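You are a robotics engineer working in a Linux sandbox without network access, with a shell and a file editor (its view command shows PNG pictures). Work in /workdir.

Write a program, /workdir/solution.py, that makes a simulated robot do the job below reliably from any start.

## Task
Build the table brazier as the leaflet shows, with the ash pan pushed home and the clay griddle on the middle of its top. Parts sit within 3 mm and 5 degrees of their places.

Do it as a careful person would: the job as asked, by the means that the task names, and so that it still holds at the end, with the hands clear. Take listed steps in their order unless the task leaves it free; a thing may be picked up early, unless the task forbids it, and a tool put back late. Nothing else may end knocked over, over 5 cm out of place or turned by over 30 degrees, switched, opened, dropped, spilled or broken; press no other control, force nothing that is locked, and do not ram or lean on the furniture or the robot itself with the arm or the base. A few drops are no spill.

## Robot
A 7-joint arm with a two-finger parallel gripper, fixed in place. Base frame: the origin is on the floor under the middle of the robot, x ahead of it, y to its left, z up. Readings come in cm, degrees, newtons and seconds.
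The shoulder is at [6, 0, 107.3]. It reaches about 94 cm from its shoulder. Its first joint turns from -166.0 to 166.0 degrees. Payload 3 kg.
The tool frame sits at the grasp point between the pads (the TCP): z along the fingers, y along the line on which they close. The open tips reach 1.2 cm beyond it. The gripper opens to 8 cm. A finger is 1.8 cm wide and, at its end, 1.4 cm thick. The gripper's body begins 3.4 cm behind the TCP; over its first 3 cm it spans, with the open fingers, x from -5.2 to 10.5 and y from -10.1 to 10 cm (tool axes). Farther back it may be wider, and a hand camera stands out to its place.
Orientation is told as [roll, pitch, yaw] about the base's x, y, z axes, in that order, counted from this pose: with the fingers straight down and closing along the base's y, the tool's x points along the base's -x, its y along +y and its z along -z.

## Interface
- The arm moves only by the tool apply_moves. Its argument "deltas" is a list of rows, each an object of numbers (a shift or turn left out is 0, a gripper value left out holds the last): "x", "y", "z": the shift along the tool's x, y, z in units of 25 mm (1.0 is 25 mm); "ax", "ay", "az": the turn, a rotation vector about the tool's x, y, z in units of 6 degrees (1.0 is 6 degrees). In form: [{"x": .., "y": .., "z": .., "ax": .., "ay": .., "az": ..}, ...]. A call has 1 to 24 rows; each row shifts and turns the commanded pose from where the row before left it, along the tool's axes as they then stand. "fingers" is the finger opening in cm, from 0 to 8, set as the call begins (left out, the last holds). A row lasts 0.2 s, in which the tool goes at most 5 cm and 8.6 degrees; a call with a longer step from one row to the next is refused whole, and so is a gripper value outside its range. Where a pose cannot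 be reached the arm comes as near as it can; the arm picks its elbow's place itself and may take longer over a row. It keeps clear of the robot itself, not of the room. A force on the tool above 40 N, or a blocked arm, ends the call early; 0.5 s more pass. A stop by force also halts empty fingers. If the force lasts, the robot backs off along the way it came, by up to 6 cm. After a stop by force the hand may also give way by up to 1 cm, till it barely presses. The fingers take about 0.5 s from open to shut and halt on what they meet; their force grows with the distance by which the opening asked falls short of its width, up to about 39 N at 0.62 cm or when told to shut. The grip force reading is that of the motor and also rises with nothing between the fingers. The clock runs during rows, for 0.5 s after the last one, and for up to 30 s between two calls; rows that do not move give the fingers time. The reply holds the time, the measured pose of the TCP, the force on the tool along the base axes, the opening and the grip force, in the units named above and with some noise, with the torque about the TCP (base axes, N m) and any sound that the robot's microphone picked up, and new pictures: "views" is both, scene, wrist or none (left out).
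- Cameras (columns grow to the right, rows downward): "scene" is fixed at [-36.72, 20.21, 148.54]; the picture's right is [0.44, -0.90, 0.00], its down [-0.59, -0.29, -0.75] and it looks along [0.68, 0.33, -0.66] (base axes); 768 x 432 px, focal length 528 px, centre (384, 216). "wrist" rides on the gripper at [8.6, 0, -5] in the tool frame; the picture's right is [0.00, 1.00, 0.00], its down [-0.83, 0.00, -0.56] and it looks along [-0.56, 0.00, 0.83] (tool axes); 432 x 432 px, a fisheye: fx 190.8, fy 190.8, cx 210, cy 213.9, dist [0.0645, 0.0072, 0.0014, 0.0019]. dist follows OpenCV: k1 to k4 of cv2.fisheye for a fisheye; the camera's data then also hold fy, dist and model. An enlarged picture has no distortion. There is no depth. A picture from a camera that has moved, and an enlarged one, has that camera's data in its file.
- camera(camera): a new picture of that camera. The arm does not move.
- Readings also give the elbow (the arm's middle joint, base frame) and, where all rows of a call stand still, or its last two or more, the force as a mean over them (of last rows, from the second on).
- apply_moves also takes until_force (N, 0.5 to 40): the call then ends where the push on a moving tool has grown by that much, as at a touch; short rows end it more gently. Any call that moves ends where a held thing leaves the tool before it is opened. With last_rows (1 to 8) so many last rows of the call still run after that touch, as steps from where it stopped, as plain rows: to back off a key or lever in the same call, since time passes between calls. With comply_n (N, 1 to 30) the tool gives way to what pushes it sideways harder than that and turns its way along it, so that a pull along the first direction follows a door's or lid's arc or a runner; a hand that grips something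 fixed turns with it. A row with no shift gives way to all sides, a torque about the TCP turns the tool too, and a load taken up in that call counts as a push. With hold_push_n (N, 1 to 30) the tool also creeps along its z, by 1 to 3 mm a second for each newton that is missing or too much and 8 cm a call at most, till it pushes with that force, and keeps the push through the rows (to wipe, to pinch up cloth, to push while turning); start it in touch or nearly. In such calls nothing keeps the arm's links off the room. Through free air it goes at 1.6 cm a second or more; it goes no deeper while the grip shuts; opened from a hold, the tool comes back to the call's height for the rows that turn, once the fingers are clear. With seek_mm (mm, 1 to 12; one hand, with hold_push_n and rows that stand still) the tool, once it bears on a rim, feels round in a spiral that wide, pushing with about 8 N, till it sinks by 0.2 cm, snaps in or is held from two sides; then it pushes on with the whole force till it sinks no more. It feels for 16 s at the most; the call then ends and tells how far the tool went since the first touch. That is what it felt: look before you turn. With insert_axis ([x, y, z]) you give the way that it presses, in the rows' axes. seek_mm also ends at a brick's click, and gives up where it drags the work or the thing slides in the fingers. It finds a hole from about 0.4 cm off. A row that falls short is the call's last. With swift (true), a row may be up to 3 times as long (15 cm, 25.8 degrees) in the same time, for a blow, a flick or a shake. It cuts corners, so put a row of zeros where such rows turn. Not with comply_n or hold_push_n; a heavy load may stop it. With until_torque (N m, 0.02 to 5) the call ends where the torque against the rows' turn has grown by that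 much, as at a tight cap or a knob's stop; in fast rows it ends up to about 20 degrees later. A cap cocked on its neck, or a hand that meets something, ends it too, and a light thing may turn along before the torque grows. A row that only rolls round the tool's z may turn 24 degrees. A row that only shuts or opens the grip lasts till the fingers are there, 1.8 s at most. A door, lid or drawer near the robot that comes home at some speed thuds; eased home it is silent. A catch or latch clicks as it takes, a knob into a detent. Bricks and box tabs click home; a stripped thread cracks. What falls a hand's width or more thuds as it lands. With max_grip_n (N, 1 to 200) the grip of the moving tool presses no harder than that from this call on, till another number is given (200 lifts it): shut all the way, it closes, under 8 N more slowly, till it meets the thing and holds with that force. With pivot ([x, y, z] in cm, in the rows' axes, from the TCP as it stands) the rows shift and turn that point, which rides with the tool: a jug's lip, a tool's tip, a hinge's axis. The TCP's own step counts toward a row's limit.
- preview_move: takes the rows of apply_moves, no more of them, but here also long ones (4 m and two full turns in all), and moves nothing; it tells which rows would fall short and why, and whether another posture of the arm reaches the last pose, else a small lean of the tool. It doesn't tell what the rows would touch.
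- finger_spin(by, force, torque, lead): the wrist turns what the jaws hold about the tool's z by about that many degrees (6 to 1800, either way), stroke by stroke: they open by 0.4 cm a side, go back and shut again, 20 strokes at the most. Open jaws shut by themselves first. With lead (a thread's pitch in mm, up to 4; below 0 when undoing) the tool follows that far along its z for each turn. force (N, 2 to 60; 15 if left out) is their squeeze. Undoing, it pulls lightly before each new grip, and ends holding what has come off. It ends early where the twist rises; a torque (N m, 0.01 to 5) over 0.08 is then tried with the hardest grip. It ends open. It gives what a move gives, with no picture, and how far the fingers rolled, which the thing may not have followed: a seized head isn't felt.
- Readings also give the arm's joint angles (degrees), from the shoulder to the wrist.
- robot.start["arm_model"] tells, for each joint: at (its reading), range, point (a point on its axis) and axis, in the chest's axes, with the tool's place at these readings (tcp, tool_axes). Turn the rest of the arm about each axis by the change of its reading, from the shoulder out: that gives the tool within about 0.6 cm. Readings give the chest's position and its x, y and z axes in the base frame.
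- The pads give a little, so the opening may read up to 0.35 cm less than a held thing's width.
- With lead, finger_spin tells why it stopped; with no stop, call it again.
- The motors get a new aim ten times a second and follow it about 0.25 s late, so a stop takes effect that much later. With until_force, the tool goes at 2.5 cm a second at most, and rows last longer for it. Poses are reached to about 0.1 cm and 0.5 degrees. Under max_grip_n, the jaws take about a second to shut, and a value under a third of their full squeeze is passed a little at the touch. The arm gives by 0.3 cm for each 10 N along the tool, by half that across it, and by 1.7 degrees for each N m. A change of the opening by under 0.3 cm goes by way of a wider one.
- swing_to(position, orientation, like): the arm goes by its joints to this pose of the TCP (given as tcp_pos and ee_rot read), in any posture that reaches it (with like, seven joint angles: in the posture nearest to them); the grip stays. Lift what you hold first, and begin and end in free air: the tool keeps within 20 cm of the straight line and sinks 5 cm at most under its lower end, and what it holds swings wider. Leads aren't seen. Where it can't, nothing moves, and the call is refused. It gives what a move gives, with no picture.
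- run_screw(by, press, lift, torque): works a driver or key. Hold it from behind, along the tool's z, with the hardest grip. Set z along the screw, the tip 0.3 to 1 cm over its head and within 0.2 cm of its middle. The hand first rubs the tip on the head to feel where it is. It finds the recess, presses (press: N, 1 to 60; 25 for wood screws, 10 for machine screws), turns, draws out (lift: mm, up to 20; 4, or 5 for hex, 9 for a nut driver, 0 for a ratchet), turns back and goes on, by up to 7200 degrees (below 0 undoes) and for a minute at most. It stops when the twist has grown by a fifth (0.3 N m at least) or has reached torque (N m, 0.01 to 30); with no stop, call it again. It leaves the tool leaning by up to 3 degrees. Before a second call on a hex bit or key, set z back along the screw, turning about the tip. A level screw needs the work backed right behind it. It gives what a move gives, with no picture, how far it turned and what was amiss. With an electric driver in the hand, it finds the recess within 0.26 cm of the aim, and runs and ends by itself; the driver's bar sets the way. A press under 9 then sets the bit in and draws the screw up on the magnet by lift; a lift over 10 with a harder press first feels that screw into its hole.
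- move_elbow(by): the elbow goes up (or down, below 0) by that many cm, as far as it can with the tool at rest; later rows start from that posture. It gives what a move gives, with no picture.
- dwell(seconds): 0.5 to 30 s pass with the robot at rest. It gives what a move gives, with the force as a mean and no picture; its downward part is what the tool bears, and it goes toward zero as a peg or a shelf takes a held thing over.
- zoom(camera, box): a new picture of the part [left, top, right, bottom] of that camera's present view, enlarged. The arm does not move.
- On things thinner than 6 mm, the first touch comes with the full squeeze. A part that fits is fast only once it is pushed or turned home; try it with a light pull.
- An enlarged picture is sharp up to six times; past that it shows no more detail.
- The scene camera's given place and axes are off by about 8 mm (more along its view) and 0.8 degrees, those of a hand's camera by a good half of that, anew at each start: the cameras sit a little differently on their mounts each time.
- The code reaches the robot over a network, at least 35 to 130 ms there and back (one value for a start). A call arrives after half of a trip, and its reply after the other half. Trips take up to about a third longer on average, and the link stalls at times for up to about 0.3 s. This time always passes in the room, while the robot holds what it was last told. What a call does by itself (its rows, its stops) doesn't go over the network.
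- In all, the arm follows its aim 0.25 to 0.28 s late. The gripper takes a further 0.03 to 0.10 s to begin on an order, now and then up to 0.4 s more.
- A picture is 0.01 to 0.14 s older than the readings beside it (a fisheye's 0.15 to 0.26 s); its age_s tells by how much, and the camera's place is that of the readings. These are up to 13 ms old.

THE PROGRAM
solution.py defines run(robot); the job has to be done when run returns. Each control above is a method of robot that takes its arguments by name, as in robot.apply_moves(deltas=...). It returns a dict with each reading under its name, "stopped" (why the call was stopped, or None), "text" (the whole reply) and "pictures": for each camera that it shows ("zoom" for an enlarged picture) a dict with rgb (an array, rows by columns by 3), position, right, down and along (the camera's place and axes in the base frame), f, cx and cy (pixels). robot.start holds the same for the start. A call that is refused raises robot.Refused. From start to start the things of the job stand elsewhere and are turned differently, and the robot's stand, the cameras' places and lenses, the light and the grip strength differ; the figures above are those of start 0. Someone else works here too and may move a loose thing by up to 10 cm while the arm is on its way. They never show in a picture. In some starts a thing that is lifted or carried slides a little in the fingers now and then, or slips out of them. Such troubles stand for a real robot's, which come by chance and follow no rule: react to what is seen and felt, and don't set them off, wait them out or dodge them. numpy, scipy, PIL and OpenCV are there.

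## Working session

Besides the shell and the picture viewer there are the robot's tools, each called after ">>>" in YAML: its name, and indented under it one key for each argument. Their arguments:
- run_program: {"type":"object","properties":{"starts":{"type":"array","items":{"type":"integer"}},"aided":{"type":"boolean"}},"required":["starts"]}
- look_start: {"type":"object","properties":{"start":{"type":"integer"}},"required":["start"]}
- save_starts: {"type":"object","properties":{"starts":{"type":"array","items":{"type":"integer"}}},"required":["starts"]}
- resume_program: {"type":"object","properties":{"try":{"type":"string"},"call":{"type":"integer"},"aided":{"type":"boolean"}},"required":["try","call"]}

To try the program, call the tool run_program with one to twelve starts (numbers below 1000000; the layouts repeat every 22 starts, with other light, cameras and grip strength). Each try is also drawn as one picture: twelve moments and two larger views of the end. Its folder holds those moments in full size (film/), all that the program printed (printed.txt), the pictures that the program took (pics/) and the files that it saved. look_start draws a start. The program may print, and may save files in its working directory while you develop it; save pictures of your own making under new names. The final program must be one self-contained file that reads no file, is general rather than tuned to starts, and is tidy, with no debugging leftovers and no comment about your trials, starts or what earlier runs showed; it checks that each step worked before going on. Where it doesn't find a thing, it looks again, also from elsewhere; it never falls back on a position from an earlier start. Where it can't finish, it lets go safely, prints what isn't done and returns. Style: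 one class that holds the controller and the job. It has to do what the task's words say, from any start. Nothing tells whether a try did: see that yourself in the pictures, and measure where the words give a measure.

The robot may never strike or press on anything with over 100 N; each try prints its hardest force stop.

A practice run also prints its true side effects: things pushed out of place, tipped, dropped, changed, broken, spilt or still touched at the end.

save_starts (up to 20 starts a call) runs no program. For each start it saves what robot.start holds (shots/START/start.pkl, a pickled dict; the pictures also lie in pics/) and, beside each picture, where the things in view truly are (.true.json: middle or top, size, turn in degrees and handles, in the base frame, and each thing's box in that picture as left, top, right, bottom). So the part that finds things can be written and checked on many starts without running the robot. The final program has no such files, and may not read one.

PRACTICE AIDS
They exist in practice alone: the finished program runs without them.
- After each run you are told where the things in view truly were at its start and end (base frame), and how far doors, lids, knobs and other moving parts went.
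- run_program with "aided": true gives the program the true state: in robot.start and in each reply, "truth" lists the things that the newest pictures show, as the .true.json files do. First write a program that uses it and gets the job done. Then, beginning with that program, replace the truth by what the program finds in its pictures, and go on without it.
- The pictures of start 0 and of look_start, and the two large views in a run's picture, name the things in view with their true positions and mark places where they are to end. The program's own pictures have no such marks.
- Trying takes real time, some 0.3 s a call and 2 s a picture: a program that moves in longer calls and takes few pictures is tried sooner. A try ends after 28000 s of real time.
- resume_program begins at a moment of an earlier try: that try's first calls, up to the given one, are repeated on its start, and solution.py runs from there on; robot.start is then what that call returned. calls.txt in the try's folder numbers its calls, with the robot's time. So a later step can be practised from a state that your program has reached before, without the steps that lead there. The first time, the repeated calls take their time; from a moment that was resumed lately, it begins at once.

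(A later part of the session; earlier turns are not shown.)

```bash
cd /workdir; cat src/d_vision* src/e_arm* src/f_find*
```

```text
# ---------------------------------------------------------------- pictures

def ramp(value, none, full):
    return np.clip((value - none) / (full - none), 0, 1)


def tint_maps(rgb):
    """For each tint, how well the colours go with it, from 0 to 1."""
    logs = np.log(rgb + 6.0)
    red, yellow = logs[..., 0] - logs[..., 1], logs[..., 1] - logs[..., 2]
    light = rgb.mean(-1)
    grey = ramp(red, 0.30, 0.18) * ramp(red, -0.25, -0.12) * ramp(yellow, 0.24, 0.14)
    maps = {ANY: np.ones_like(red),
            BLUE: ramp(-red - yellow, 0.05, 0.35),
            RED: ramp(red - yellow, 0.15, 0.4) * ramp(red, 0.3, 0.55),
            CLAY: ramp(red, 0.30, 0.42) * ramp(red - yellow, 0.65, 0.45) * ramp(red - yellow, -0.15, 0.0),
            IRON: grey * ramp(light, 165, 125),
            GREY: grey,
            METAL: np.maximum(grey, 0.35),
            PAPER: ramp(yellow, 0.19, 0.12) * ramp(np.abs(red), 0.25, 0.15) * ramp(light, 120, 160),
            SHINE: ramp(np.abs(yellow), 0.24, 0.14) * ramp(red, 0.25, 0.15) * ramp(light, 105, 150)}
    return np.stack([maps[tint] for tint in sorted(maps)], -1).astype(np.float32)


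def project(view, points):
    """Pixels of points that are given in the camera's frame."""
    x, y, z = np.moveaxis(points, -1, 0)
    if view.dist is None:
        scale = view.f / np.maximum(z, 1e-3)
    else:
        radius = np.maximum(np.hypot(x, y), 1e-9)
        angle = np.arctan2(radius, z)
        scale = view.f * angle * np.polyval([*view.dist[::-1], 1], angle * angle) / radius
    return np.stack([view.cx + scale * x, view.cy + scale * y], -1)


def in_picture(view, points, pixels, margin):
    height, width = view.rgb.shape[:2]
    u, v = np.moveaxis(pixels, -1, 0)
    inside = (u > margin) & (v > margin) & (u < width - margin - 1) & (v < height - margin - 1)
    return inside & (points[..., 2] > view.cone * np.linalg.norm(points, axis=-1))


def sample(image, pixels):
    pixels = pixels.astype(np.float32)
    return cv2.remap(image, pixels[..., 0], pixels[..., 1], cv2.INTER_LINEAR,
                     borderMode=cv2.BORDER_REPLICATE)


def crossed(boxes, eye, points):
    """For each point and box: does the box stand between the point and the eye?"""
    ray = (eye - points).astype(np.float32)
    ray[np.abs(ray) < 1e-6] = 1e-6
    enter, leave = np.float32(0.004), np.float32(1)
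    for axis in range(3):
        a, b = ((boxes[:, side, axis].astype(np.float32) - points[:, axis, None].astype(np.float32))
                / ray[:, axis, None] for side in (0, 1))
        enter, leave = np.maximum(enter, np.minimum(a, b)), np.minimum(leave, np.maximum(a, b))
    return enter < leave


def hidden(points, eye, screens):
    """Which points the screens (pairs of pose and boxes) hide from the eye."""
    result = np.zeros(len(points), bool)
    for pose, boxes in screens:
        back = inverse(pose)
        result |= crossed(boxes, carry(back, eye), carry(back, points)).any(1)
    return result


def outline(view, camera, part, pose, screens):
    """The points of a part that make up its outline in a view: numbers, pixels, outward normals, pixels per cm."""
    to_camera = inverse(camera) @ pose
    eye = inverse(to_camera)[:3, 3]
    sight = eye - part.points
    faces = (np.sum(sight * part.first, 1) > 0) != (np.sum(sight * part.second, 1) > 0)
    index = np.flatnonzero(faces)
    points = carry(to_camera, part.points[index])
    index = index[in_picture(view, points, project(view, points), 4)]
    covered = crossed(part.boxes, eye, part.points[index]) & (part.owners[index, None] != part.box_owners)
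    index = index[~covered.any(1)]
    index = index[~hidden(carry(pose, part.points[index]), camera[:3, 3], screens)]
    points = part.points[index]
    pixels = project(view, carry(to_camera, points))
    along = project(view, carry(to_camera, points + 0.02 * part.tangents[index])) - pixels
    normals = unit(along[:, ::-1] * (1, -1))
    out = np.cross(part.tangents[index], unit(sight[index]))
    out *= np.sign(np.sum(out * (part.first[index] + part.second[index]), 1))[:, None]
    step = np.sum((project(view, carry(to_camera, points + 0.02 * unit(out))) - pixels) * normals, 1)
    return index, pixels, normals * np.sign(step)[:, None], np.maximum(np.abs(step) / 0.02, 1e-3)


def find_edges(view, pixels, normals, tints, reach):
    """Looks across an outline for the step from the part's tint to another.

    Gives each step's offset along the normal (pixels) and how clear it is (0 to 1).
    """
    span = int(np.ceil(min(reach.max(), 60))) + 4
    steps = np.arange(-span, span + 1.0)
    lines = pixels[:, None] + steps[None, :, None] * normals[:, None]
    side = 1.2 * (normals[:, ::-1] * (1, -1))[:, None]
    colours = sum(sample(view.rgb, lines + k * side) for k in (-1, 0, 1)) / 3
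    own = np.take_along_axis(tint_maps(colours), tints[:, None, None], 2)[..., 0]
    slope = np.linalg.norm(colours[:, 2:] - colours[:, :-2], axis=2)
    before, here, after = slope[:, 1:-3], slope[:, 2:-2], slope[:, 3:-1]
    inner = np.max([own[:, :-6], own[:, 1:-5], own[:, 2:-4] * (tints == SHINE)[:, None]], 0)
    outer = np.where((tints == ANY)[:, None], 0.5, np.minimum(own[:, 6:], own[:, 5:-1]))
    clear = here ** 2 / (here ** 2 + 18.0 ** 2) * inner * (1 - 0.6 * outer)
    clear *= (here >= before) & (here > after)
    offsets = steps[3:-3] + 0.5 * (before - after) / np.minimum(before + after - 2 * here, -1e-6)
    near = np.exp(-(steps[3:-3] / reach[:, None]) ** 2) * (np.abs(steps[3:-3]) <= reach[:, None] + 1)
    best = np.argmax(clear * near * np.sqrt(here), 1)[:, None]
    pick = lambda values: np.take_along_axis(values, best, 1)[:, 0]
    return np.clip(pick(offsets), -span, span), pick(clear * (near > 0))


def match(view, camera, part, pose, screens, reach):
    """Pairs a part's outline with the edges in a view, up to `reach` cm from it.

    Enamel mirrors at a grazing angle, so there its tint does not count.
    """
    index, pixels, normals, scale = outline(view, camera, part, pose, screens + [view.hand])
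    if len(index) < 3:
        return None
    sight = unit(carry(inverse(pose), camera[:3, 3]) - part.points[index])
    facing = np.maximum(np.sum(sight * part.first[index], 1), np.sum(sight * part.second[index], 1))
    tints = np.where((facing < 0.2) & np.isin(part.tints[index], (BLUE, RED)), ANY, part.tints[index])
    offsets, clear = find_edges(view, pixels, normals, tints, np.maximum(reach * scale, 2.5))
    return Record(index=index, pixels=pixels, normals=normals, scale=scale, offsets=offsets, clear=clear)


def support(views, part, pose, screens, evenly=False):
    """The share of a part's visible outline that lies on edges, and the number of points in that outline.

    With `evenly`, the small solids of the part count for about as much as the large ones.
    """
    found = [m for m in (match(view, view.camera, part, pose, screens, 0.1) for view in views) if m]
    if not found:
        return 0.0, 0
    hits = np.concatenate([(m.clear > 0.12) & (np.abs(m.offsets) < np.maximum(1.1, 0.06 * m.scale)) for m in found])
    owners = np.concatenate([part.owners[m.index] for m in found])
    return float(np.average(hits, weights=1 / (np.bincount(owners)[owners] + 25) if evenly else None)), len(hits)


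def fit(views, part, pose, freedom, reaches, screens, pivot=None, lens_freedom=None):
    """Moves a part until its outline lies on the edges in the views.

    `freedom` tells how far (cm, degrees) it may well be off along and about the axes of `pivot`.
    With `lens_freedom`, the camera's seat on the hand is corrected too. Gives both results.
    """
    pivot = pose if pivot is None else pivot
    spread = np.r_[freedom, np.zeros(6) if lens_freedom is None else lens_freedom]
    stiffness = 1 / np.maximum(spread * np.tile(np.repeat([1, np.pi / 180], 3), 2), 1e-6) ** 2
    local, state = inverse(pivot) @ pose, np.zeros(12)
    for reach in reaches:
        pose = pivot @ nudge(state[:6]) @ local
        square, pull = np.diag(stiffness), -stiffness * state
        for view in views:
            camera = view.camera @ nudge(state[6:])
            m = match(view, camera, part, pose, screens, reach)
            if m is None:
                continue
            world = carry(pose, part.points[m.index])
            points = carry(inverse(camera), world)
            slope = np.stack([np.sum((project(view, points + 1e-3 * axis) - m.pixels) * m.normals, 1)
                              for axis in np.eye(3)], 1) / 1e-3
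            own = slope @ camera[:3, :3].T @ pivot[:3, :3]
            lever = carry(inverse(pivot), world) - state[:3]
            rows = np.c_[own, np.cross(lever, own), -slope, -np.cross(points, slope)]
            weight = m.clear / (1 + (m.offsets / np.maximum(0.5 * reach * m.scale, 0.8)) ** 2) ** 2
            weight /= 3 + (m.scale * (0.03 + 0.4 * reach)) ** 2
            square += rows.T @ (rows * weight[:, None])
            pull += rows.T @ (weight * m.offsets)
        state += np.linalg.solve(square, pull)
    return pivot @ nudge(state[:6]) @ local, nudge(state[6:])


def filling(part):
    """Points inside a part, with their tints and their weights."""
    inside, tints = [], []
    for (low, high), owner in zip(part.boxes, part.box_owners):
        counts = np.maximum(1, np.round((high - low) / 0.7)).astype(int)
        lattice = np.stack(np.meshgrid(*[(np.arange(n) + 0.5) / n for n in counts]), -1).reshape(-1, 3)
        inside.append(low + lattice * (high - low))
        tints += [part.tints[part.owners == owner][0]] * len(lattice)
    inside, tints = np.concatenate(inside), np.array(tints)
    weights = np.bincount(tints)[tints] ** -0.8 * np.select([tints == ANY, tints == METAL], [0.001, 0.4], 1)
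    return inside, tints, weights / weights.sum()


def tinted(views, part, pose, screens):
    """How well the colours where a part should show go with its tints, from 0 to 1."""
    points, tints, weights = (values[::3] for values in filling(part))
    points, total, seen = carry(pose, points), 0.0, 1e-3
    for view in views:
        local = carry(inverse(view.camera), points)
        pixels = project(view, local)
        vote = weights * in_picture(view, local, pixels, 1) * ~hidden(points, view.camera[:3, 3], screens + [view.hand])
        total += vote @ tint_maps(sample(view.rgb, pixels[None]))[0, np.arange(len(tints)), tints]
        seen += vote.sum()
    return total / seen


def stencil(part, rest):
    """Points that should show a resting part's tints, and, weighted below zero, points that should not."""
    inside, tints, weights = filling(part)
    inside = carry(rest, inside)
    around = (inside[:, None] + 1.1 * np.array([X, Y, -X, -Y])).reshape(-1, 3)
    free = np.ones(len(around), bool)
    for height in (-0.6, 0, 0.6):
        local = carry(inverse(rest), around + height * Z)[:, None]
        free &= ~np.all((local > part.boxes[:, 0] - 0.4) & (local < part.boxes[:, 1] + 0.4), 2).any(1)
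    against = np.repeat(weights, 4)[free]
    return (np.r_[inside, around[free]], np.r_[tints, np.repeat(tints, 4)[free]],
            np.r_[weights, -0.5 * against / against.sum()])


def uncovered(view, screens):
    """1 for the pixels that show none of the screens, else 0."""
    mask = np.ones(view.rgb.shape[:2], np.float32)
    lattice = np.array(list(product((0, 0.5, 1), repeat=3)))
    for pose, boxes in screens:
        for low, high in boxes:
            points = carry(inverse(view.camera) @ pose, low + lattice * (high - low))
            pixels = project(view, points[points[:, 2] > 0])
            if len(pixels) > 2:
                cv2.fillConvexPoly(mask, cv2.convexHull(np.round(pixels).astype(np.int32)), 0)
    return mask


def agreement(views, maps, grid, tint, screens=None):
    """How well the views agree that the points of a grid have a tint. `maps` has each view's tints and mask."""
    total, seen = 0.3 * np.log(0.2), 0.3
    for view, (tints, mask) in zip(views, maps):
        local = carry(inverse(view.camera), grid)
        pixels = project(view, local)
        vote = sample(mask, pixels) * in_picture(view, local, pixels, 1)
        if screens:
            vote *= ~hidden(grid.reshape(-1, 3), view.camera[:3, 3], screens).reshape(vote.shape)
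        total, seen = total + vote * np.log(0.1 + sample(tints[..., tint], pixels)), seen + vote
    return (np.exp(total / seen) - 0.1).astype(np.float32)


def likely_poses(views, part, rest, yaws, centre, radius, screens, count=20):
    """Places round `centre` at which the views agree on a part's tints, the best first."""
    cell, storey = 0.4, 0.8
    points, tints, weights = stencil(part, rest)
    half = int(np.linalg.norm(points[:, :2], axis=1).max() / cell) + 2
    cells = int(radius / cell)
    line = np.arange(-cells - half, cells + half + 1) * cell
    storeys = (points[:, 2] // storey).astype(int)
    maps = [(tint_maps(view.rgb), uncovered(view, screens + [view.hand])) for view in views]
    layers = []
    for number, tint in set(zip(storeys, tints)):
        chosen = (storeys == number) & (tints == tint)
        grid = np.stack(np.meshgrid(line, line, points[chosen, 2].mean()), -1)[:, :, 0] + centre
        layers.append((agreement(views, maps, grid, tint), chosen))
    peaks = []
    for yaw in yaws:
        spots = np.round(carry(turn(Z, yaw), points)[:, :2] / cell).astype(int) + half
        score = 0
        for layer, chosen in layers:
            mask = np.zeros((2 * half + 1, 2 * half + 1), np.float32)
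            np.add.at(mask, (spots[chosen, 1], spots[chosen, 0]), weights[chosen])
            score = score + cv2.matchTemplate(layer, mask, cv2.TM_CCORR)
        for row, column in np.argwhere((score == cv2.dilate(score, np.ones((5, 5)))) & (score > 0.1)):
            place = centre + cell * np.array([column - cells, row - cells, 0])
            peaks.append((score[row, column], yaw, place))
    kept = []
    for score, yaw, place in sorted(peaks, key=lambda peak: -peak[0]):
        if all(np.linalg.norm(place - other) > 1.5 or abs(wrap(yaw - angle)) > 16 for angle, other in kept):
            kept.append((yaw, place))
            if len(kept) == count:
                break
    return [shift(*place) @ turn(Z, yaw) @ rest for yaw, place in kept]


def tumbled_poses(views, part, rest, tint, centre, radius, screens, alike, count=24):
    """Poses at any slant in which a flat part fills the room where the views agree on its tint, the best first.

    `alike` are the screens that have this tint themselves.
    """
    cell = 0.6
    points, _, weights = stencil(part, rest)
    inside, around = (np.flatnonzero(chosen) for chosen in (weights > 0.1 * weights.max(), weights < 0))
    index = np.r_[inside[::len(inside) // 36 + 1], around[::len(around) // 24 + 1]]
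    points, weights = points[index], np.where(weights[index] > 0, 1, -0.7)
    middle_point = points[weights > 0].mean(0)
    rim = int(np.linalg.norm(points - middle_point, axis=1).max() / cell) + 2
    line = np.arange(-int(radius / cell) - rim, int(radius / cell) + rim + 1) * cell
< truncated lines 291-301 >
...ts - middle_point)[:, [2, 1, 0]] / cell).astype(int) @ strides for pose in turns])
    scores = np.array([room.ravel()[start + steps] @ weights.astype(np.float32) for start in cells @ strides])
    kept = []
    for best in np.argsort(-scores.ravel())[:3000]:
        (z, row, column), pose = cells[best // len(turns)], turns[best % len(turns)]
        pose = shift(*floor[row, column] + (0.1 + (z - rim) * cell) * Z) @ pose
        if len(kept) < count and all(np.linalg.norm(pose[:3, 3] - other[:3, 3]) > 2
                                     or np.abs(np.diag(pose.T @ other)[:3]).min() < 0.93 for other in kept):
            kept.append(pose)
    return [pose @ shift(*-middle_point) @ rest for pose in kept]


# ---------------------------------------------------------------- arm and hand

DOWN = turn(Y, 180)                            # the tool with its fingers straight down
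TIP = 1.15                                     # how far the finger tips reach beyond the TCP
CAMERA_MOUNT = shift(8.62, 0, -5.04) @ turn(Y, -34.27) @ turn(Z, 90)
HAND = np.array([[(-2.3, -10.2, -6), (2.3, 10.2, -3.4)], [(-3.1, -10.2, -10.5), (3.1, 10.2, -6)],
                 [(-5.3, -1.8, -8.8), (-2, 1.8, -3.9)], [(6.9, -1.4, -9), (10.6, 1.4, -4.6)],
                 [(3, -0.7, -10.2), (7, 0.7, -6.5)], [(-4.5, -9.5, -15), (4.5, 10.2, -10.5)]])


def hand_boxes(opening):
    """The hand's body and fingers in the tool frame."""
    finger = np.array([[(-0.9, 0, -0.6), (0.9, 1.4, TIP)], [(-1, 0.4, -1.4), (1, 1.9, -0.6)],
                       [(-1.05, 0.4, -3.4), (1.05, 2.5, -1.4)]]) + opening / 2 * Y
    return np.concatenate([HAND, finger, np.sort(finger * (1, -1, 1), axis=1)])


def blocks_at(pose, boxes):
    """Boxes as rows of centre, three axes and half sizes."""
    rows = np.empty((len(boxes), 5, 3))
    rows[:, 0], rows[:, 1:4], rows[:, 4] = carry(pose, boxes.mean(1)), pose[:3, :3].T, np.ptp(boxes, axis=1) / 2
    return rows


def clearance(these, those):
    """The least gap between two sets of blocks, below zero if they overlap (separating axes)."""
    radius = np.linalg.norm(these[:, None, 4], axis=2) + np.linalg.norm(those[:, 4], axis=1)
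    i, j = np.nonzero(np.linalg.norm(these[:, None, 0] - those[:, 0], axis=2) < radius + 4)
    if not len(i):
        return 4.0
    a, b = these[i], those[j]
    mixed = np.cross(a[:, 1:4, None], b[:, None, 1:4]).reshape(-1, 9, 3)
    axes = np.concatenate([a[:, 1:4], b[:, 1:4], unit(mixed + 1e-7 * a[:, 1:2])], 1)
    width = sum(np.abs(axes @ c[:, 1:4].transpose(0, 2, 1)) @ c[:, 4, :, None] for c in (a, b))
    apart = np.abs(axes @ (a[:, 0] - b[:, 0])[:, :, None]) - width
    return min(4.0, float(apart.max(1).min()))


def lowest(blocks):
    return float(np.min(blocks[:, 0, 2] - np.sum(np.abs(blocks[:, 1:4, 2]) * blocks[:, 4], 1)))


def arm_from(start):
    """The arm's joints in the robot's frame, from the readings at the start."""
    model, chest = start["arm_model"], np.array(start["chest position"])
    tool = shift(*(chest + model["tcp"]))
    tool[:3, :3] = Rotation.from_matrix(np.transpose(model["tool_axes"])).as_matrix()
    return Record(at=np.radians(model["at"]), limits=np.radians(model["range"]).T, tool=tool,
                  points=chest + model["point"], axes=unit(np.array(model["axis"])))


def forward(arm, joints):
    """For rows of joint angles (radians): tool poses, and each joint's point and axis."""
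    frame = np.tile(np.eye(4), (len(joints), 1, 1))
    points, axes = np.empty((2, len(joints), 7, 3))
    for n, (point, axis) in enumerate(zip(arm.points, arm.axes)):
        points[:, n], axes[:, n] = frame[:, :3, :3] @ point + frame[:, :3, 3], frame[:, :3, :3] @ axis
        angle = (joints[:, n] - arm.at[n])[:, None, None]
        skew = np.cross(np.eye(3), axis)
        step = np.tile(np.eye(4), (len(joints), 1, 1))
        step[:, :3, :3] += np.sin(angle) * skew + (1 - np.cos(angle)) * (skew @ skew)
        step[:, :3, 3] = point - step[:, :3, :3] @ point
        frame = frame @ step
    return frame @ arm.tool, points, axes


def postures(arm, poses, seeds=None):
    """Joint angles with the elbow up for these tool poses, and for each the room left (degrees).

    The room is the least distance of a joint from its end or of the elbow from straight;
    it is below zero where the pose is out of reach.
    """
    poses = np.reshape(poses, (-1, 4, 4))
    low, high = arm.limits.copy()
    low[3], low[5] = np.radians(27), np.radians(-20)
    if seeds is None:
        bearing = heading((poses[:, :3, 3] - 12 * poses[:, :3, 2] - arm.points[0]).T)
        level = Rotation.from_matrix(poses[:, :3, :3] @ DOWN[:3, :3]).as_quat()
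        yaw = 2 * np.degrees(np.arctan2(level[:, 2], level[:, 3]))
        seeds = np.tile([0.0, 25, 0, 100, 0, 60, 0], (len(poses), 1))
        seeds[:, 0], seeds[:, 6] = bearing, wrap(bearing - yaw + 45) - 45
        seeds = np.radians(seeds)
    joints = np.array(np.broadcast_to(seeds, (len(poses), 7)))
    for sweep in range(40):
        reached, points, axes = forward(arm, joints)
        twist = Rotation.from_matrix(poses[:, :3, :3] @ reached[:, :3, :3].transpose(0, 2, 1)).as_rotvec()
        error = np.c_[poses[:, :3, 3] - reached[:, :3, 3], 30 * twist]
        jacobian = np.concatenate([np.cross(axes, reached[:, None, :3, 3] - points), 30 * axes], 2)
        wish = 0.3 * (np.exp(-5 * (joints - low)) - np.exp(-5 * (high - joints)))
        wish[:, 2] -= 0.3 * joints[:, 2]
        wish *= sweep < 30
        square = jacobian.transpose(0, 2, 1) @ jacobian + np.eye(6) * (8 if sweep < 12 else 0.5)
        rest = error[..., None] - jacobian.transpose(0, 2, 1) @ wish[..., None]
        step = wish + (jacobian @ np.linalg.solve(square, rest))[..., 0]
        step /= np.maximum(1, np.abs(step).max(1, keepdims=True) / 0.35)
        joints = np.clip(joints + step, low, high)
    room = np.degrees(np.minimum(joints - low, high - joints).min(1))
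    return joints, np.where(np.linalg.norm(error, axis=1) < 0.05, room, -1.0)


def wrist_blocks(arm, joints):
    """Blocks round the forearm and the wrist."""
    _, (points,), (axes,) = forward(arm, joints[None])
    offset = unit(points[6] - points[5] - axes[6] * np.dot(points[6] - points[5], axes[6]))
    return np.array([[points[5] + 4.2 * offset, offset, axes[5], axes[6], (9.4, 5.5, 6)],
                     [points[5] - 14 * axes[4], axes[4], axes[5], np.cross(axes[4], axes[5]), (18, 10, 5)]])




def outward(arm, pose):
    """The level direction from the shoulder to a pose."""
    return unit((pose[:3, 3] - arm.points[0]) * (1, 1, 0))


# ---------------------------------------------------------------- finding the parts

ROUGH, FINE = (1.5, 1.1, 0.8, 0.6, 0.4, 0.3, 0.2), (0.5, 0.4, 0.3, 0.2, 0.15, 0.1, 0.07, 0.05)
FLAT, IN_SLOT, PROPPED = (3, 3, 0.01, 0, 0, 20), (3, 2, 0.01, 0.4, 0, 10), (3, 3, 1, 10, 8, 20)
BUILT_IN, ANYHOW = (0.3, 0.3, 0.3, 1.5, 1.5, 3), (2, 2, 2, 15, 15, 15)
SLOT = np.array([[(-7.5, -0.8, -0.1), (7.5, 0.8, 1.4)]])
NEXT_SLOTS = [shift(x) for x in (0, -1.5, 1.5)]      # the grate looks much the same one slot on
IN_RACK = shift(z=RACK_FLOOR)
HANDLE_ON_TOP = shift(0, 4.35, 2.43) @ turn(X, 105)
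RESTS = {"base": [(np.eye(4), 360)], "ash pan": [(shift(y=-4.65), 360)], "grate": [(np.eye(4), 180)],
         "pot frame": [(np.eye(4), 90)], "griddle": [(np.eye(4), 180)], "draught wall": [(IN_RACK, 180)],
         "handle wall": [(HANDLE_ON_TOP, 360)]}


def thing(kind, pose, fallen=False):
    return Record(kind=kind, part=(FALLEN if fallen else SHAPES)[kind], pose=pose, placed=False, fallen=fallen)


def middle(item):
    return carry(item.pose, (item.part.boxes.min((0, 1)) + item.part.boxes.max((0, 1))) / 2)


def points_of(item):
    return carry(item.pose, item.part.points)


def lies(item):
    return item.kind.endswith("wall") and slant(item.pose[:3, 2]) > 30


def screens_of(things, *left_out):
    return [(other.pose, other.part.boxes) for other in things if all(other is not item for item in left_out)]


def settled(views, item, reaches, screens):
    """The item as it fits the views best, resting as it does now, with its share of matched outline."""
    if item.placed or item.fallen:
        freedom, pivot = ANYHOW if item.fallen else BUILT_IN, shift(*middle(item))
    elif lies(item):
        freedom, pivot = PROPPED, item.pose @ shift(z=WALL_HEIGHT / 2) @ turn(X, -90)
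    elif item.kind.endswith("wall"):
        freedom, pivot = IN_SLOT, item.pose
        screens = screens + [(item.pose, SLOT)]
    else:
        freedom, pivot = FLAT, shift(*middle(item))
    result = thing(item.kind, item.pose, item.fallen)
    result.pose, _ = fit(views, result.part, item.pose, freedom, reaches, screens, pivot)
    share, count = support(views, result.part, result.pose, screens)
    result.count = count
    result.tint = tinted(views, result.part, result.pose, screens)
    result.score = share * count / (count + 15) * ramp(result.tint, 0, 0.7)
    return result


def in_fingers(views, item, pads, screens):
    """The pose of a held item, which may have turned about the pads or slid down between them."""
    down = unit(pads[:3, :3] @ (pads[2, :3] * (-1, 0, -1)))

    def attempt(guess, reaches):
        pose, _ = fit(views, item.part, guess, item.grip.play, reaches, screens, pads)
        away = np.linalg.norm(carry(pose @ inverse(item.pose), pads[:3, 3]) - pads[:3, 3])
        return support(views, item.part, pose, screens, evenly=True)[0] - gap(pose, item.pose)[1] / 200 - away / 50, pose

    tried = [attempt(item.pose, FINE)]
    if tried[0][0] < 0.85:
        moves = [(0, angle) for angle in (0, 3, -3, 6, -6, 10, -10, 15, -15, 22, -22, 30, -30)]
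        moves += product((0.7, 1.4, 2.1, 2.8), (0, 7, -7, 16, -16))
        guesses = [shift(*slid * down) @ pads @ turn(Y, angle) @ inverse(pads) @ item.pose for slid, angle in moves]
        rough = sorted((attempt(guess, (0.8, 0.5, 0.3, 0.15, 0.08)) for guess in guesses), key=lambda fitted: -fitted[0])
        tried += [attempt(pose, FINE) for _, pose in rough[:3]]
    return max(tried, key=lambda fitted: fitted[0])[1]


def twins(item):
    """Poses in which a part looks nearly as it does in this one."""
    if item.kind == "griddle":
        moves = [turn(Z, angle) for angle in range(0, 180, 12)]
    elif item.kind == "base":
        moves = QUARTERS
    elif item.kind == "grate":
        moves = [quarter @ slot for quarter in QUARTERS[:2] for slot in NEXT_SLOTS]
    elif item.kind.endswith("wall") and item.fallen:
        moves = [shift(z=WALL_HEIGHT / 2) @ turn(axis, 180) @ shift(z=-WALL_HEIGHT / 2) for axis in (0 * X, X, Y, Z)]
    elif item.kind == "handle wall" and lies(item):
        about = shift(*middle(item))
        return [about @ quarter @ inverse(about) @ item.pose for quarter in QUARTERS]
    elif item.kind == "handle wall":
        moves = QUARTERS[::2]
    elif item.kind == "ash pan":
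        moves = [np.eye(4), shift(y=12) @ turn(Z, 180)]
    else:
        moves = QUARTERS[:1]
    return [item.pose @ move for move in moves]


def nearest(views, point, count):
    """The views that show a point best."""
    def remoteness(view):
        local = carry(inverse(view.camera), point)
        return np.linalg.norm(local) + 100 * (not in_picture(view, local, project(view, local), 25) or local[1] > 0.3 * local[2])
    return sorted(views, key=remoteness)[:count]


def overlaps(item, others):
    """Does the item take up room that another thing has?"""
    blocks = blocks_at(item.pose, item.part.boxes)
    return any(np.linalg.norm(middle(other) - middle(item)) < 1.5
               or clearance(blocks, blocks_at(other.pose, other.part.boxes)) < -0.7
               for other in others if "rack" not in (item.kind, other.kind))


def best_of(views, kind, guesses, others, fallen=False):
    """The best of the fits that begin at these guesses, or None."""
    screens = screens_of(others)

    def ranked(poses, reaches):
        items = [thing(kind, pose, fallen) for pose in poses]
        items = [settled(nearest(views, middle(item), 4), item, reaches, screens) for item in items]
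        return sorted((item for item in items if not overlaps(item, others)), key=lambda item: -item.score)

    first = ranked(guesses, ROUGH)[:2]
    second = ranked([pose for item in first for pose in twins(item)], ROUGH[1:] + FINE[4:6])
    return second[0] if second else None


def table_edge(views, base, screens):
    """The table, found by its front edge, which runs along before the base."""
    part = SHAPES["table"]
    poses = [fit(views, part, base.pose @ turn(Z, yaw) @ shift(y=y), (0, 2, 0, 0, 0, 5), ROUGH + FINE[4:], screens)[0]
             for y in np.arange(-29, -10, 2.5) for yaw in (0, -7, 7)]
    return thing("table", max(poses, key=lambda pose: np.prod(support(views, part, pose, screens))))


def search(views, kind, centre, radius, others):
    """The likeliest part of this kind round a point on the table, or None."""
    wide = [view for view in views if view.dist is not None]
    screens = screens_of([other for other in others if other.kind != "rack"])
    guesses = [pose for rest, period in RESTS.get(kind, ())
               for pose in likely_poses(wide, SHAPES[kind], rest, np.arange(0, period, 10), centre, radius, screens)]
    racked = [other for other in others if other.kind.endswith("wall") and not lies(other) and not other.placed]
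    for wall in racked[:1]:
        level = shift(*wall.pose[:3, 3]) @ turn(Z, heading(wall.pose[:3, 0]))
        for half in QUARTERS[::2]:
            if kind == "rack":
                guesses += [level @ half @ shift(0, -slot, -RACK_FLOOR) for slot in RACK_SLOTS]
            elif kind.endswith("wall"):
                guesses += [level @ shift(y=y) @ half for y in np.arange(-12, 12.1, 1.2) if abs(y) > 2]
    if kind.endswith("wall"):
        guesses += [rack.pose @ shift(0, slot, RACK_FLOOR) @ half for rack in others if rack.kind == "rack"
                    for slot in RACK_SLOTS for half in QUARTERS[::2]]
    if kind == "base":
        guesses += [pose @ turn(Z, angle) for pose in guesses[:3] for angle in range(10, 90, 10)]
    return best_of(views, kind, guesses, others)


def search_fallen(views, kind, centre, radius, others):
    """The likeliest part of this kind round a point, however it lies there, or None."""
    part = FALLEN[kind]
    tint = GREY if part.tints[0] == METAL else part.tints[0]
    kin = {BLUE: (BLUE,), RED: (RED, CLAY), CLAY: (RED, CLAY)}.get(tint, (ANY, IRON, METAL, PAPER))
    alike = [(other.pose, other.part.boxes[np.isin(other.part.box_owners, other.part.owners[np.isin(other.part.tints, kin)])])
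             for other in others if other.kind != "rack"]
    guesses = tumbled_poses([view for view in views if view.dist is not None], part,
                            UPRIGHT if kind.endswith("wall") else np.eye(4), tint, centre, radius, screens_of(others), alike)
    return best_of(views, kind, guesses, others, fallen=True)
```

```bash
cd /workdir; cat src/g_plan* src/h_move*; sed -n 288,304p src/d_vision.py
```

```text
# ---------------------------------------------------------------- grips and places

PAD = 0.3                                      # from the TCP to the middle of the pads
SWING = 30                                     # the hand's angle to the normal of a wall that hangs by its handle
PAN_SHORT = 5.5                                # how far from home the pan is put down, to be pushed
LEANS = [(sign * tilt, 0) for tilt in (5, 10, 20, 30, 45) for sign in (1, -1)] + [(0, 0), (0, -15), (0, 15)]
OUT_OF_WALL = shift(z=HANDLE_UP) @ turn(X, -90)
WALL_PLACES = {side: turn(Z, angle) @ shift(0, GROOVE, FLOOR)
               for side, angle in (("back", 0), ("left", 90), ("front", 180), ("right", -90))}
PLACES = {"pierced wall": WALL_PLACES["back"], "draught wall": WALL_PLACES["front"],
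          "ash pan": shift(0, -GROOVE - 0.1, FLOOR), "grate": shift(z=FLOOR + LEDGE),
          "pot frame": shift(z=POST_TOP), "griddle": shift(z=POST_TOP + FRAME_HEIGHT)}
STEPS = [("pierced wall", WALL_PLACES["back"]), ("handle wall", WALL_PLACES["right"]),
         ("handle wall", WALL_PLACES["left"])] + list(PLACES.items())[1:]
ENTRIES = {"pierced wall": POST_TOP - FLOOR, "draught wall": POST_TOP - FLOOR, "handle wall": POST_TOP - FLOOR,
           "grate": POST_TOP - FLOOR - LEDGE, "pot frame": PIN_TOP - POST_TOP, "griddle": 0.0}
SYMMETRY = {"pierced wall": QUARTERS[::2], "draught wall": QUARTERS[::2], "handle wall": QUARTERS[:1],
            "ash pan": QUARTERS[:1], "grate": QUARTERS[::2], "pot frame": QUARTERS, "griddle": QUARTERS[::2]}


def pinch(x, y, floor, yaw, tilt, width, spare, cost=0.0, frame=np.eye(4)):
    """A grip whose finger tips end just above `floor`. At yaw 0 it closes along the part's y."""
    lean = np.radians(abs(tilt))
    height = floor + (TIP - PAD) * np.cos(lean) + 0.9 * np.sin(lean)
    pose = frame @ shift(x, y, height) @ turn(Z, yaw) @ DOWN @ turn(Y, tilt) @ shift(z=-PAD)
    play = (0.4, 0.06, 0.3, 0.15, 4, 0.3) if width < 0.5 else (0.4, 0.15, 0.4, 3, 6, 1.5)
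    return Record(pose=pose, carried=pose, hang=np.eye(4), width=width, opening=width + spare,
                  cost=cost + abs(tilt) / 60, play=play)


def by_the_handle(yaw, tilt):
    """A grip on the ends of a lying wall's handle.

    Lifted, the wall swings down till it meets the finger tips. Upright, its weight would turn it back,
    so it is kept hanging aslant until the grooves hold its lower edge.
    """
    grip = pinch(0, 0, 0, yaw, tilt, 5.4, 1.4)
    grip.hang = turn(X, 13)
    tips = OUT_OF_WALL @ shift(z=max(0.55, 0.27 + 0.9 * np.sin(np.radians(abs(tilt))))) @ turn(Z, yaw) @ DOWN
    grip.pose, grip.carried = (tips @ turn(Y, angle) @ shift(z=-TIP) for angle in (tilt, -SWING * np.sign(yaw)))
    return grip


def grips_for(item):
    """The ways to hold a part as it rests."""
    if lies(item):
        return [by_the_handle(yaw, tilt) for yaw in (90, -90) for tilt in range(-32, 33, 8)]
    if item.kind.endswith("wall"):
        depths = (1.85,) if item.kind == "handle wall" else (3.5, 2.5, 1.7)
        return [pinch(0, 0, WALL_HEIGHT - depth, yaw, tilt, 0.2, 1.1, (3.5 - depth) / 2)
                for depth in depths for yaw in (0, 180) for tilt in range(-30, 31, 10)]
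    if item.kind == "ash pan":
        return [pinch(0, -1.6, 0.45, yaw, tilt, 1.3, 2.0) for yaw in (90, -90) for tilt in range(-42, 43, 7)]
    if item.kind == "grate":
        return [pinch(0, 0, 1.5, yaw, tilt, 2.6 if yaw % 180 else 0.96, 2.0, 0.2 * (yaw % 180 > 0))
                for yaw in (0, 90, 180, 270) for tilt in (0, -5, 5, -15, 15, -25, 25, -35, 35, -45, 45)]
    if item.kind == "pot frame":
        return [pinch(6.5, 0, 0.5, yaw, tilt, 2.36, 1.8, frame=quarter)
                for quarter in QUARTERS for yaw in (90, -90) for tilt in (-15, 0, 15)]
    return [pinch(7.68, 0, 1.45, yaw, tilt, 0.85, 1.8, frame=half)
            for half in QUARTERS[::2] for yaw in (90, -90) for tilt in (-15, 0, 15)]


def presses_for(item, away, facing):
    """Tool poses in which the shut fingers bear on a part, to slide it. `away` points from the robot."""
    if item.kind == "handle wall":
        spots = [(carry(item.pose, (0, HANDLE_OUT, HANDLE_UP)) + 0.2 * Z, None)]
        spots += [(carry(item.pose, (x, 0.1, z)), item.pose[:3, 1]) for x, z in ((0, 4.2), (-3.6, 4.8), (3.6, 4.8))]
    elif item.kind == "grate":
        spots = [(carry(item.pose, 3 * Z), None), (carry(item.pose, 0.4 * Z) - 4.8 * away, Z)]
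    else:
        spots = [(np.r_[middle(item)[:2], points_of(item)[:, 2].max()], Z)]
    corners = np.array([(x, y, TIP) for x in (-0.9, 0.9) for y in (-1.4, 1.4)])
    presses = []
    for (number, (spot, normal)), yaw, (tilt, roll) in product(enumerate(spots), range(0, 360, 15), LEANS):
        pose = turn(Z, facing + yaw) @ DOWN @ turn(Y, tilt) @ turn(X, roll)
        tips = carry(pose, corners)
        depth = tips @ (Z if normal is None else normal)
        pose[:3, 3] = spot - tips[depth < depth.min() + 0.05].mean(0)
        if clearance(blocks_at(shift(z=0.5) @ pose, hand_boxes(0)), blocks_of([item])) > 0.3:
            presses.append(Record(pose=pose, opening=0, cost=0.3 * min(number, 1) + (abs(tilt) + 2 * abs(roll)) / 90))
    return presses


def pushes():
    """Tool poses, seen from the ash pan, in which the shut fingers' edge bears on the end of its knob."""
    return [shift(0, -2.72, 1.7) @ turn(X, lean) @ turn(Z, 90 * side) @ DOWN @ shift(0.9 * side, 0, -TIP)
            for lean in range(25, 61, 5) for side in (1, -1)]


def trials(kind):
    """Shifts to try one by one where a part bears on a rim instead of going in."""
    if kind.endswith("wall"):
        return [shift(y=y) for y in (0, 0, 0.08, -0.08, 0, 0.15, -0.15, 0.05, -0.05, 0.23, -0.23, 0.32, -0.32)]
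    rings = [shift(x, y) for radius in (0.13, 0.27) for x, y in circle(0, 0, radius, 6)]
    return [np.eye(4)] * 2 + rings


def way_home(kind, goal):
    """The poses through which a part comes to its place, from a start in free air."""
    if kind == "ash pan":
        return [goal @ shift(0, -y, 0.3) for y in (12.8, 9, PAN_SHORT)]
    return [shift(z=z * (ENTRIES[kind] + 1.2)) @ goal for z in (1, 0.5, 0)]


def between(start, goal, length, angle):
    """Even steps from one pose to another, none longer than these."""
    distance, turned = gap(start, goal)
    count = int(max(distance / length, turned / angle)) + 1
    step = inverse(start) @ goal
    whole = np.r_[step[:3, 3], rotation_vector(step)]
    return [start @ nudge(whole * (n + 1) / count) for n in range(count)]


def paced(poses, length, angle):
    """Steps of an even size along a chain of poses, with a soft start and end."""
    sizes = [max(distance / length, turned / angle, 1e-6) for distance, turned in map(gap, poses, poses[1:])]
    marks = np.r_[0, np.cumsum(sizes)]
    speeds = np.ones(int(marks[-1]) + 2)
    speeds[[0, -1]] = 0.5
    steps = []
    for mark in np.cumsum(speeds) / speeds.sum() * marks[-1]:
        n = min(np.searchsorted(marks, mark, side="right") - 1, len(sizes) - 1)
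        step = inverse(poses[n]) @ poses[n + 1]
        steps.append(poses[n] @ nudge(np.r_[step[:3, 3], rotation_vector(step)] * (mark - marks[n]) / sizes[n]))
    return steps


def blocks_of(things):
    return np.concatenate([blocks_at(item.pose, item.part.boxes) for item in things] + [np.zeros((0, 5, 3))])


def footprint(things):
    """The outline round all these things: the part of the table that is known to be there."""
    return cv2.convexHull(np.concatenate([points_of(item)[:, :2] for item in things]).astype(np.float32))


# ---------------------------------------------------------------- the job

KIT = ("pot frame", "griddle", "draught wall", "handle wall", "handle wall", "pierced wall", "rack", "grate",
       "ash pan")
SURE = {"base": 0.6, "ash pan": 0.33, "pot frame": 0.5, "griddle": 0.5, "grate": 0.5}
TOLERANCES = {"ash pan": 0.22, "griddle": 0.2, "grate": 0.8}      # the grate is dark, and its walls keep it in place
TABLE_GUESS = 74.0
INLAND = 12.5                                  # loads are carried this far from the table's edge where they can be


class Builder:
    """Holds the robot and what is known of the table, and does the job."""

    def __init__(self, robot):
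        self.robot, self.reply = robot, robot.start
        self.arm = arm_from(robot.start)
        self.bias = np.eye(4)
        self.lenses = {"wrist": np.eye(4), "scene": np.eye(4)}
        self.things, self.done, self.base, self.held, self.ground = [], [], None, None, None
        self.table = thing("table", shift(0, -99, TABLE_GUESS))

    # ------------------------------------------------------------ moving

    def reading(self):
        pose = shift(*self.reply["tcp_pos"])
        pose[:3, :3] = Rotation.from_euler("xyz", self.reply["ee_rot"], degrees=True).as_matrix()
        return pose @ DOWN

    def tool(self):
        return self.reading() @ self.bias

    def joints(self):
        return np.radians(self.reply["joint angles"])

    def level(self):
        return self.table.pose[2, 3]

    def others(self, *left_out):
        return [item for item in self.things if item is not self.held and all(item is not x for x in left_out)]

    def send(self, poses, **options):
        """Takes the tool through these poses, a row each. Tells whether nothing stopped it."""
        rows = []
        for before, after in zip([self.tool()] + poses, poses):
            step = inverse(before) @ after
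            values = np.r_[step[:3, 3] / 2.5, np.degrees(rotation_vector(step)) / 6]
            rows.append(dict(zip(("x", "y", "z", "ax", "ay", "az"), map(float, values))))
        for first in range(0, len(rows), 24):
            self.reply = self.robot.apply_moves(deltas=rows[first:first + 24], **options)
            if self.reply["stopped"]:
                break
        if self.held:
            item = self.held
            item.pose = self.tool() @ item.in_hand
            if "left the tool" in (self.reply["stopped"] or "") or self.reply["grip_width"] < 0.3 * item.grip.width:
                self.held = None
                raise RuntimeError(f"the {item.kind} slipped out of the fingers")
        return not self.reply["stopped"]

    def glide(self, goal, pace=1.5, **options):
        """A straight move at `pace` cm a row."""
        return self.send(between(self.tool(), goal, pace, 4 * pace if pace < 1.5 else 6), **options)

    def step(self, offset, pace=1.5, **options):
        """A straight move by an offset, with no turn."""
        return self.glide(shift(*offset) @ self.tool(), pace, **options)

    def rest(self, rows=1, **options):
        self.reply = self.robot.apply_moves(deltas=[{"x": 0.0}] * rows, **options)

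    def room(self, tool, joints, opening, obstacles, load=None):
        """The least gap between the robot, with the blocks of its load, and the obstacles or the table."""
        hand, table = blocks_at(tool, hand_boxes(opening)), blocks_of([self.table])
        solid = np.r_[obstacles, table]
        gaps = [clearance(hand[:len(HAND)], solid), clearance(hand[len(HAND):], obstacles),
                clearance(hand[len(HAND):], table) + 0.6, clearance(wrist_blocks(self.arm, joints), solid) - 0.5]
        return min(gaps if load is None else gaps + [clearance(load, solid)])

    def ease(self, tools, opening, obstacles):
        """For chains of tool poses: how well the robot fits in at the worst of each; it does above 0.3."""
        tools = np.array(tools)
        joints, slack = postures(self.arm, tools)
        result = np.minimum(slack.reshape(tools.shape[:2]).min(1) / 12, 1.5)
        joints = joints.reshape(len(tools), -1, 7)
        for n in np.flatnonzero(result > 0):
            for tool, angles in zip(tools[n], joints[n]):
                if result[n] > 0:
                    result[n] = min(result[n], self.room(tool, angles, np.broadcast_to(opening, len(tools))[n], obstacles))
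        return result

    def inland(self, poses, first):
        """The poses, from this one on, moved back so that the load does not hang near the table's edge."""
        walked = np.r_[0, np.cumsum([distance for distance, _ in map(gap, poses, poses[1:])])]
        centre = carry(inverse(self.tool()), middle(self.held))
        lacking = INLAND - np.array([carry(inverse(self.table.pose) @ pose, centre)[1] for pose in poses])
        back = np.min([lacking, 2 * (walked - walked[first]), 0.6 * (walked[-1] - walked)], 0)
        return [shift(*max(amount, 0) * self.table.pose[:3, 1]) @ pose for amount, pose in zip(back, poses)]

    def route(self, goal):
        """The lowest way to a goal (up, across by the joints, down) that keeps clear, and its merit."""
        start, obstacles = self.tool(), blocks_of(self.others())
        (last,), _ = postures(self.arm, goal)
        low, high = sorted((start[2, 3], goal[2, 3]))
        best = -9, [start, goal]
        rises = sorted(product((0, 1.5, 3, 6, 9, 13, 18, 24), (0, 5)), key=sum)
        for top, inward in [(low, 0)] + [(high + rise, inward) for rise, inward in rises]:
            ends = [shift(*(max(top - pose[2, 3], 0) * Z - inward * outward(self.arm, pose))) @ pose for pose in (start, goal)]
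            (first, second), slack = postures(self.arm, ends, np.array([self.joints(), last]))
            if slack.min() < 0 and top > low:
                continue
            first = first if gap(start, ends[0])[0] > 0.01 else self.joints()
            across = np.linspace(first, second, int(np.degrees(np.abs(second - first).max()) / 4) + 3)
            up, down = [start] + between(start, ends[0], 2, 9), between(ends[1], goal, 3, 9)
            plain = up + list(forward(self.arm, across[1:-1])[0]) + [ends[1]] + down
            joints = np.r_[np.linspace(self.joints(), first, len(up)), across[1:-1], np.linspace(second, last, len(down) + 1)]
            for poses in (self.inland(plain, 0), self.inland(plain, len(up) - 1)) if self.held else [plain]:
                gaps = [self.room(pose, angles, self.reply["grip_width"], obstacles,
                                  blocks_at(pose @ self.held.in_hand, self.held.part.boxes) if self.held else None)
                        for pose, angles in zip(poses, joints)]
                wanted = [min(min(gaps[end], 0.6) + aside(pose, poses[end]) / 4 for end in (0, -1)) for pose in poses]
                merit = np.min(gaps - np.minimum(wanted, 2))
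                if merit > -0.2:
                    return merit, poses
                best = max(best, (merit, poses), key=lambda way: way[0])
        return best

    def travel(self, goal, **options):
        merit, poses = self.route(goal)
        if merit < -2:
            raise RuntimeError("there is no free way for the arm")
        if not self.send(paced(poses, *((2.5, 6) if self.held else (4, 8))), **options):
            raise RuntimeError(f"the arm was stopped on its way ({self.reply['stopped']})")
        distance, angle = gap(self.tool(), goal)
        if distance > 1.5 or angle > 4:
            raise RuntimeError("the arm did not arrive")

    middle_point = points[weights > 0].mean(0)
    rim = int(np.linalg.norm(points - middle_point, axis=1).max() / cell) + 2
    line = np.arange(-int(radius / cell) - rim, int(radius / cell) + rim + 1) * cell
    floor = np.stack(np.meshgrid(line, line, 0), -1)[:, :, 0] + centre
    maps = [(tint_maps(view.rgb), uncovered(view, alike + [view.hand])) for view in views]
    room = np.array([agreement(views, maps, floor + z * Z, tint, screens) for z in np.arange(0.1, 17, cell)])
    room = np.pad(room, ((rim, rim), (0, 0), (0, 0)))
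    seeds = ndimage.uniform_filter(room, (1, 5, 5))
    cells = np.argwhere(seeds[:, rim:-rim:2, rim:-rim:2] > 0.15) * (1, 2, 2) + (0, rim, rim)
    cells = cells[np.argsort(-seeds[tuple(cells.T)])[:2500]]
    turns = [turn(Z, towards) @ turn(Y, tilt) @ turn(Z, yaw) for tilt in range(0, 91, 10) for yaw in range(0, 180, 15)
             for towards in np.linspace(0, 360, 1 + int(28 * np.sin(np.radians(tilt))), endpoint=False)]
    strides = np.array(room.strides) // room.itemsize
    steps = np.array([np.round(carry(pose, points - middle_point)[:, [2, 1, 0]] / cell).astype(int) @ strides for pose in turns])
    scores = np.array([room.ravel()[start + steps] @ weights.astype(np.float32) for start in cells @ strides])
    kept = []
    for best in np.argsort(-scores.ravel())[:3000]:
```

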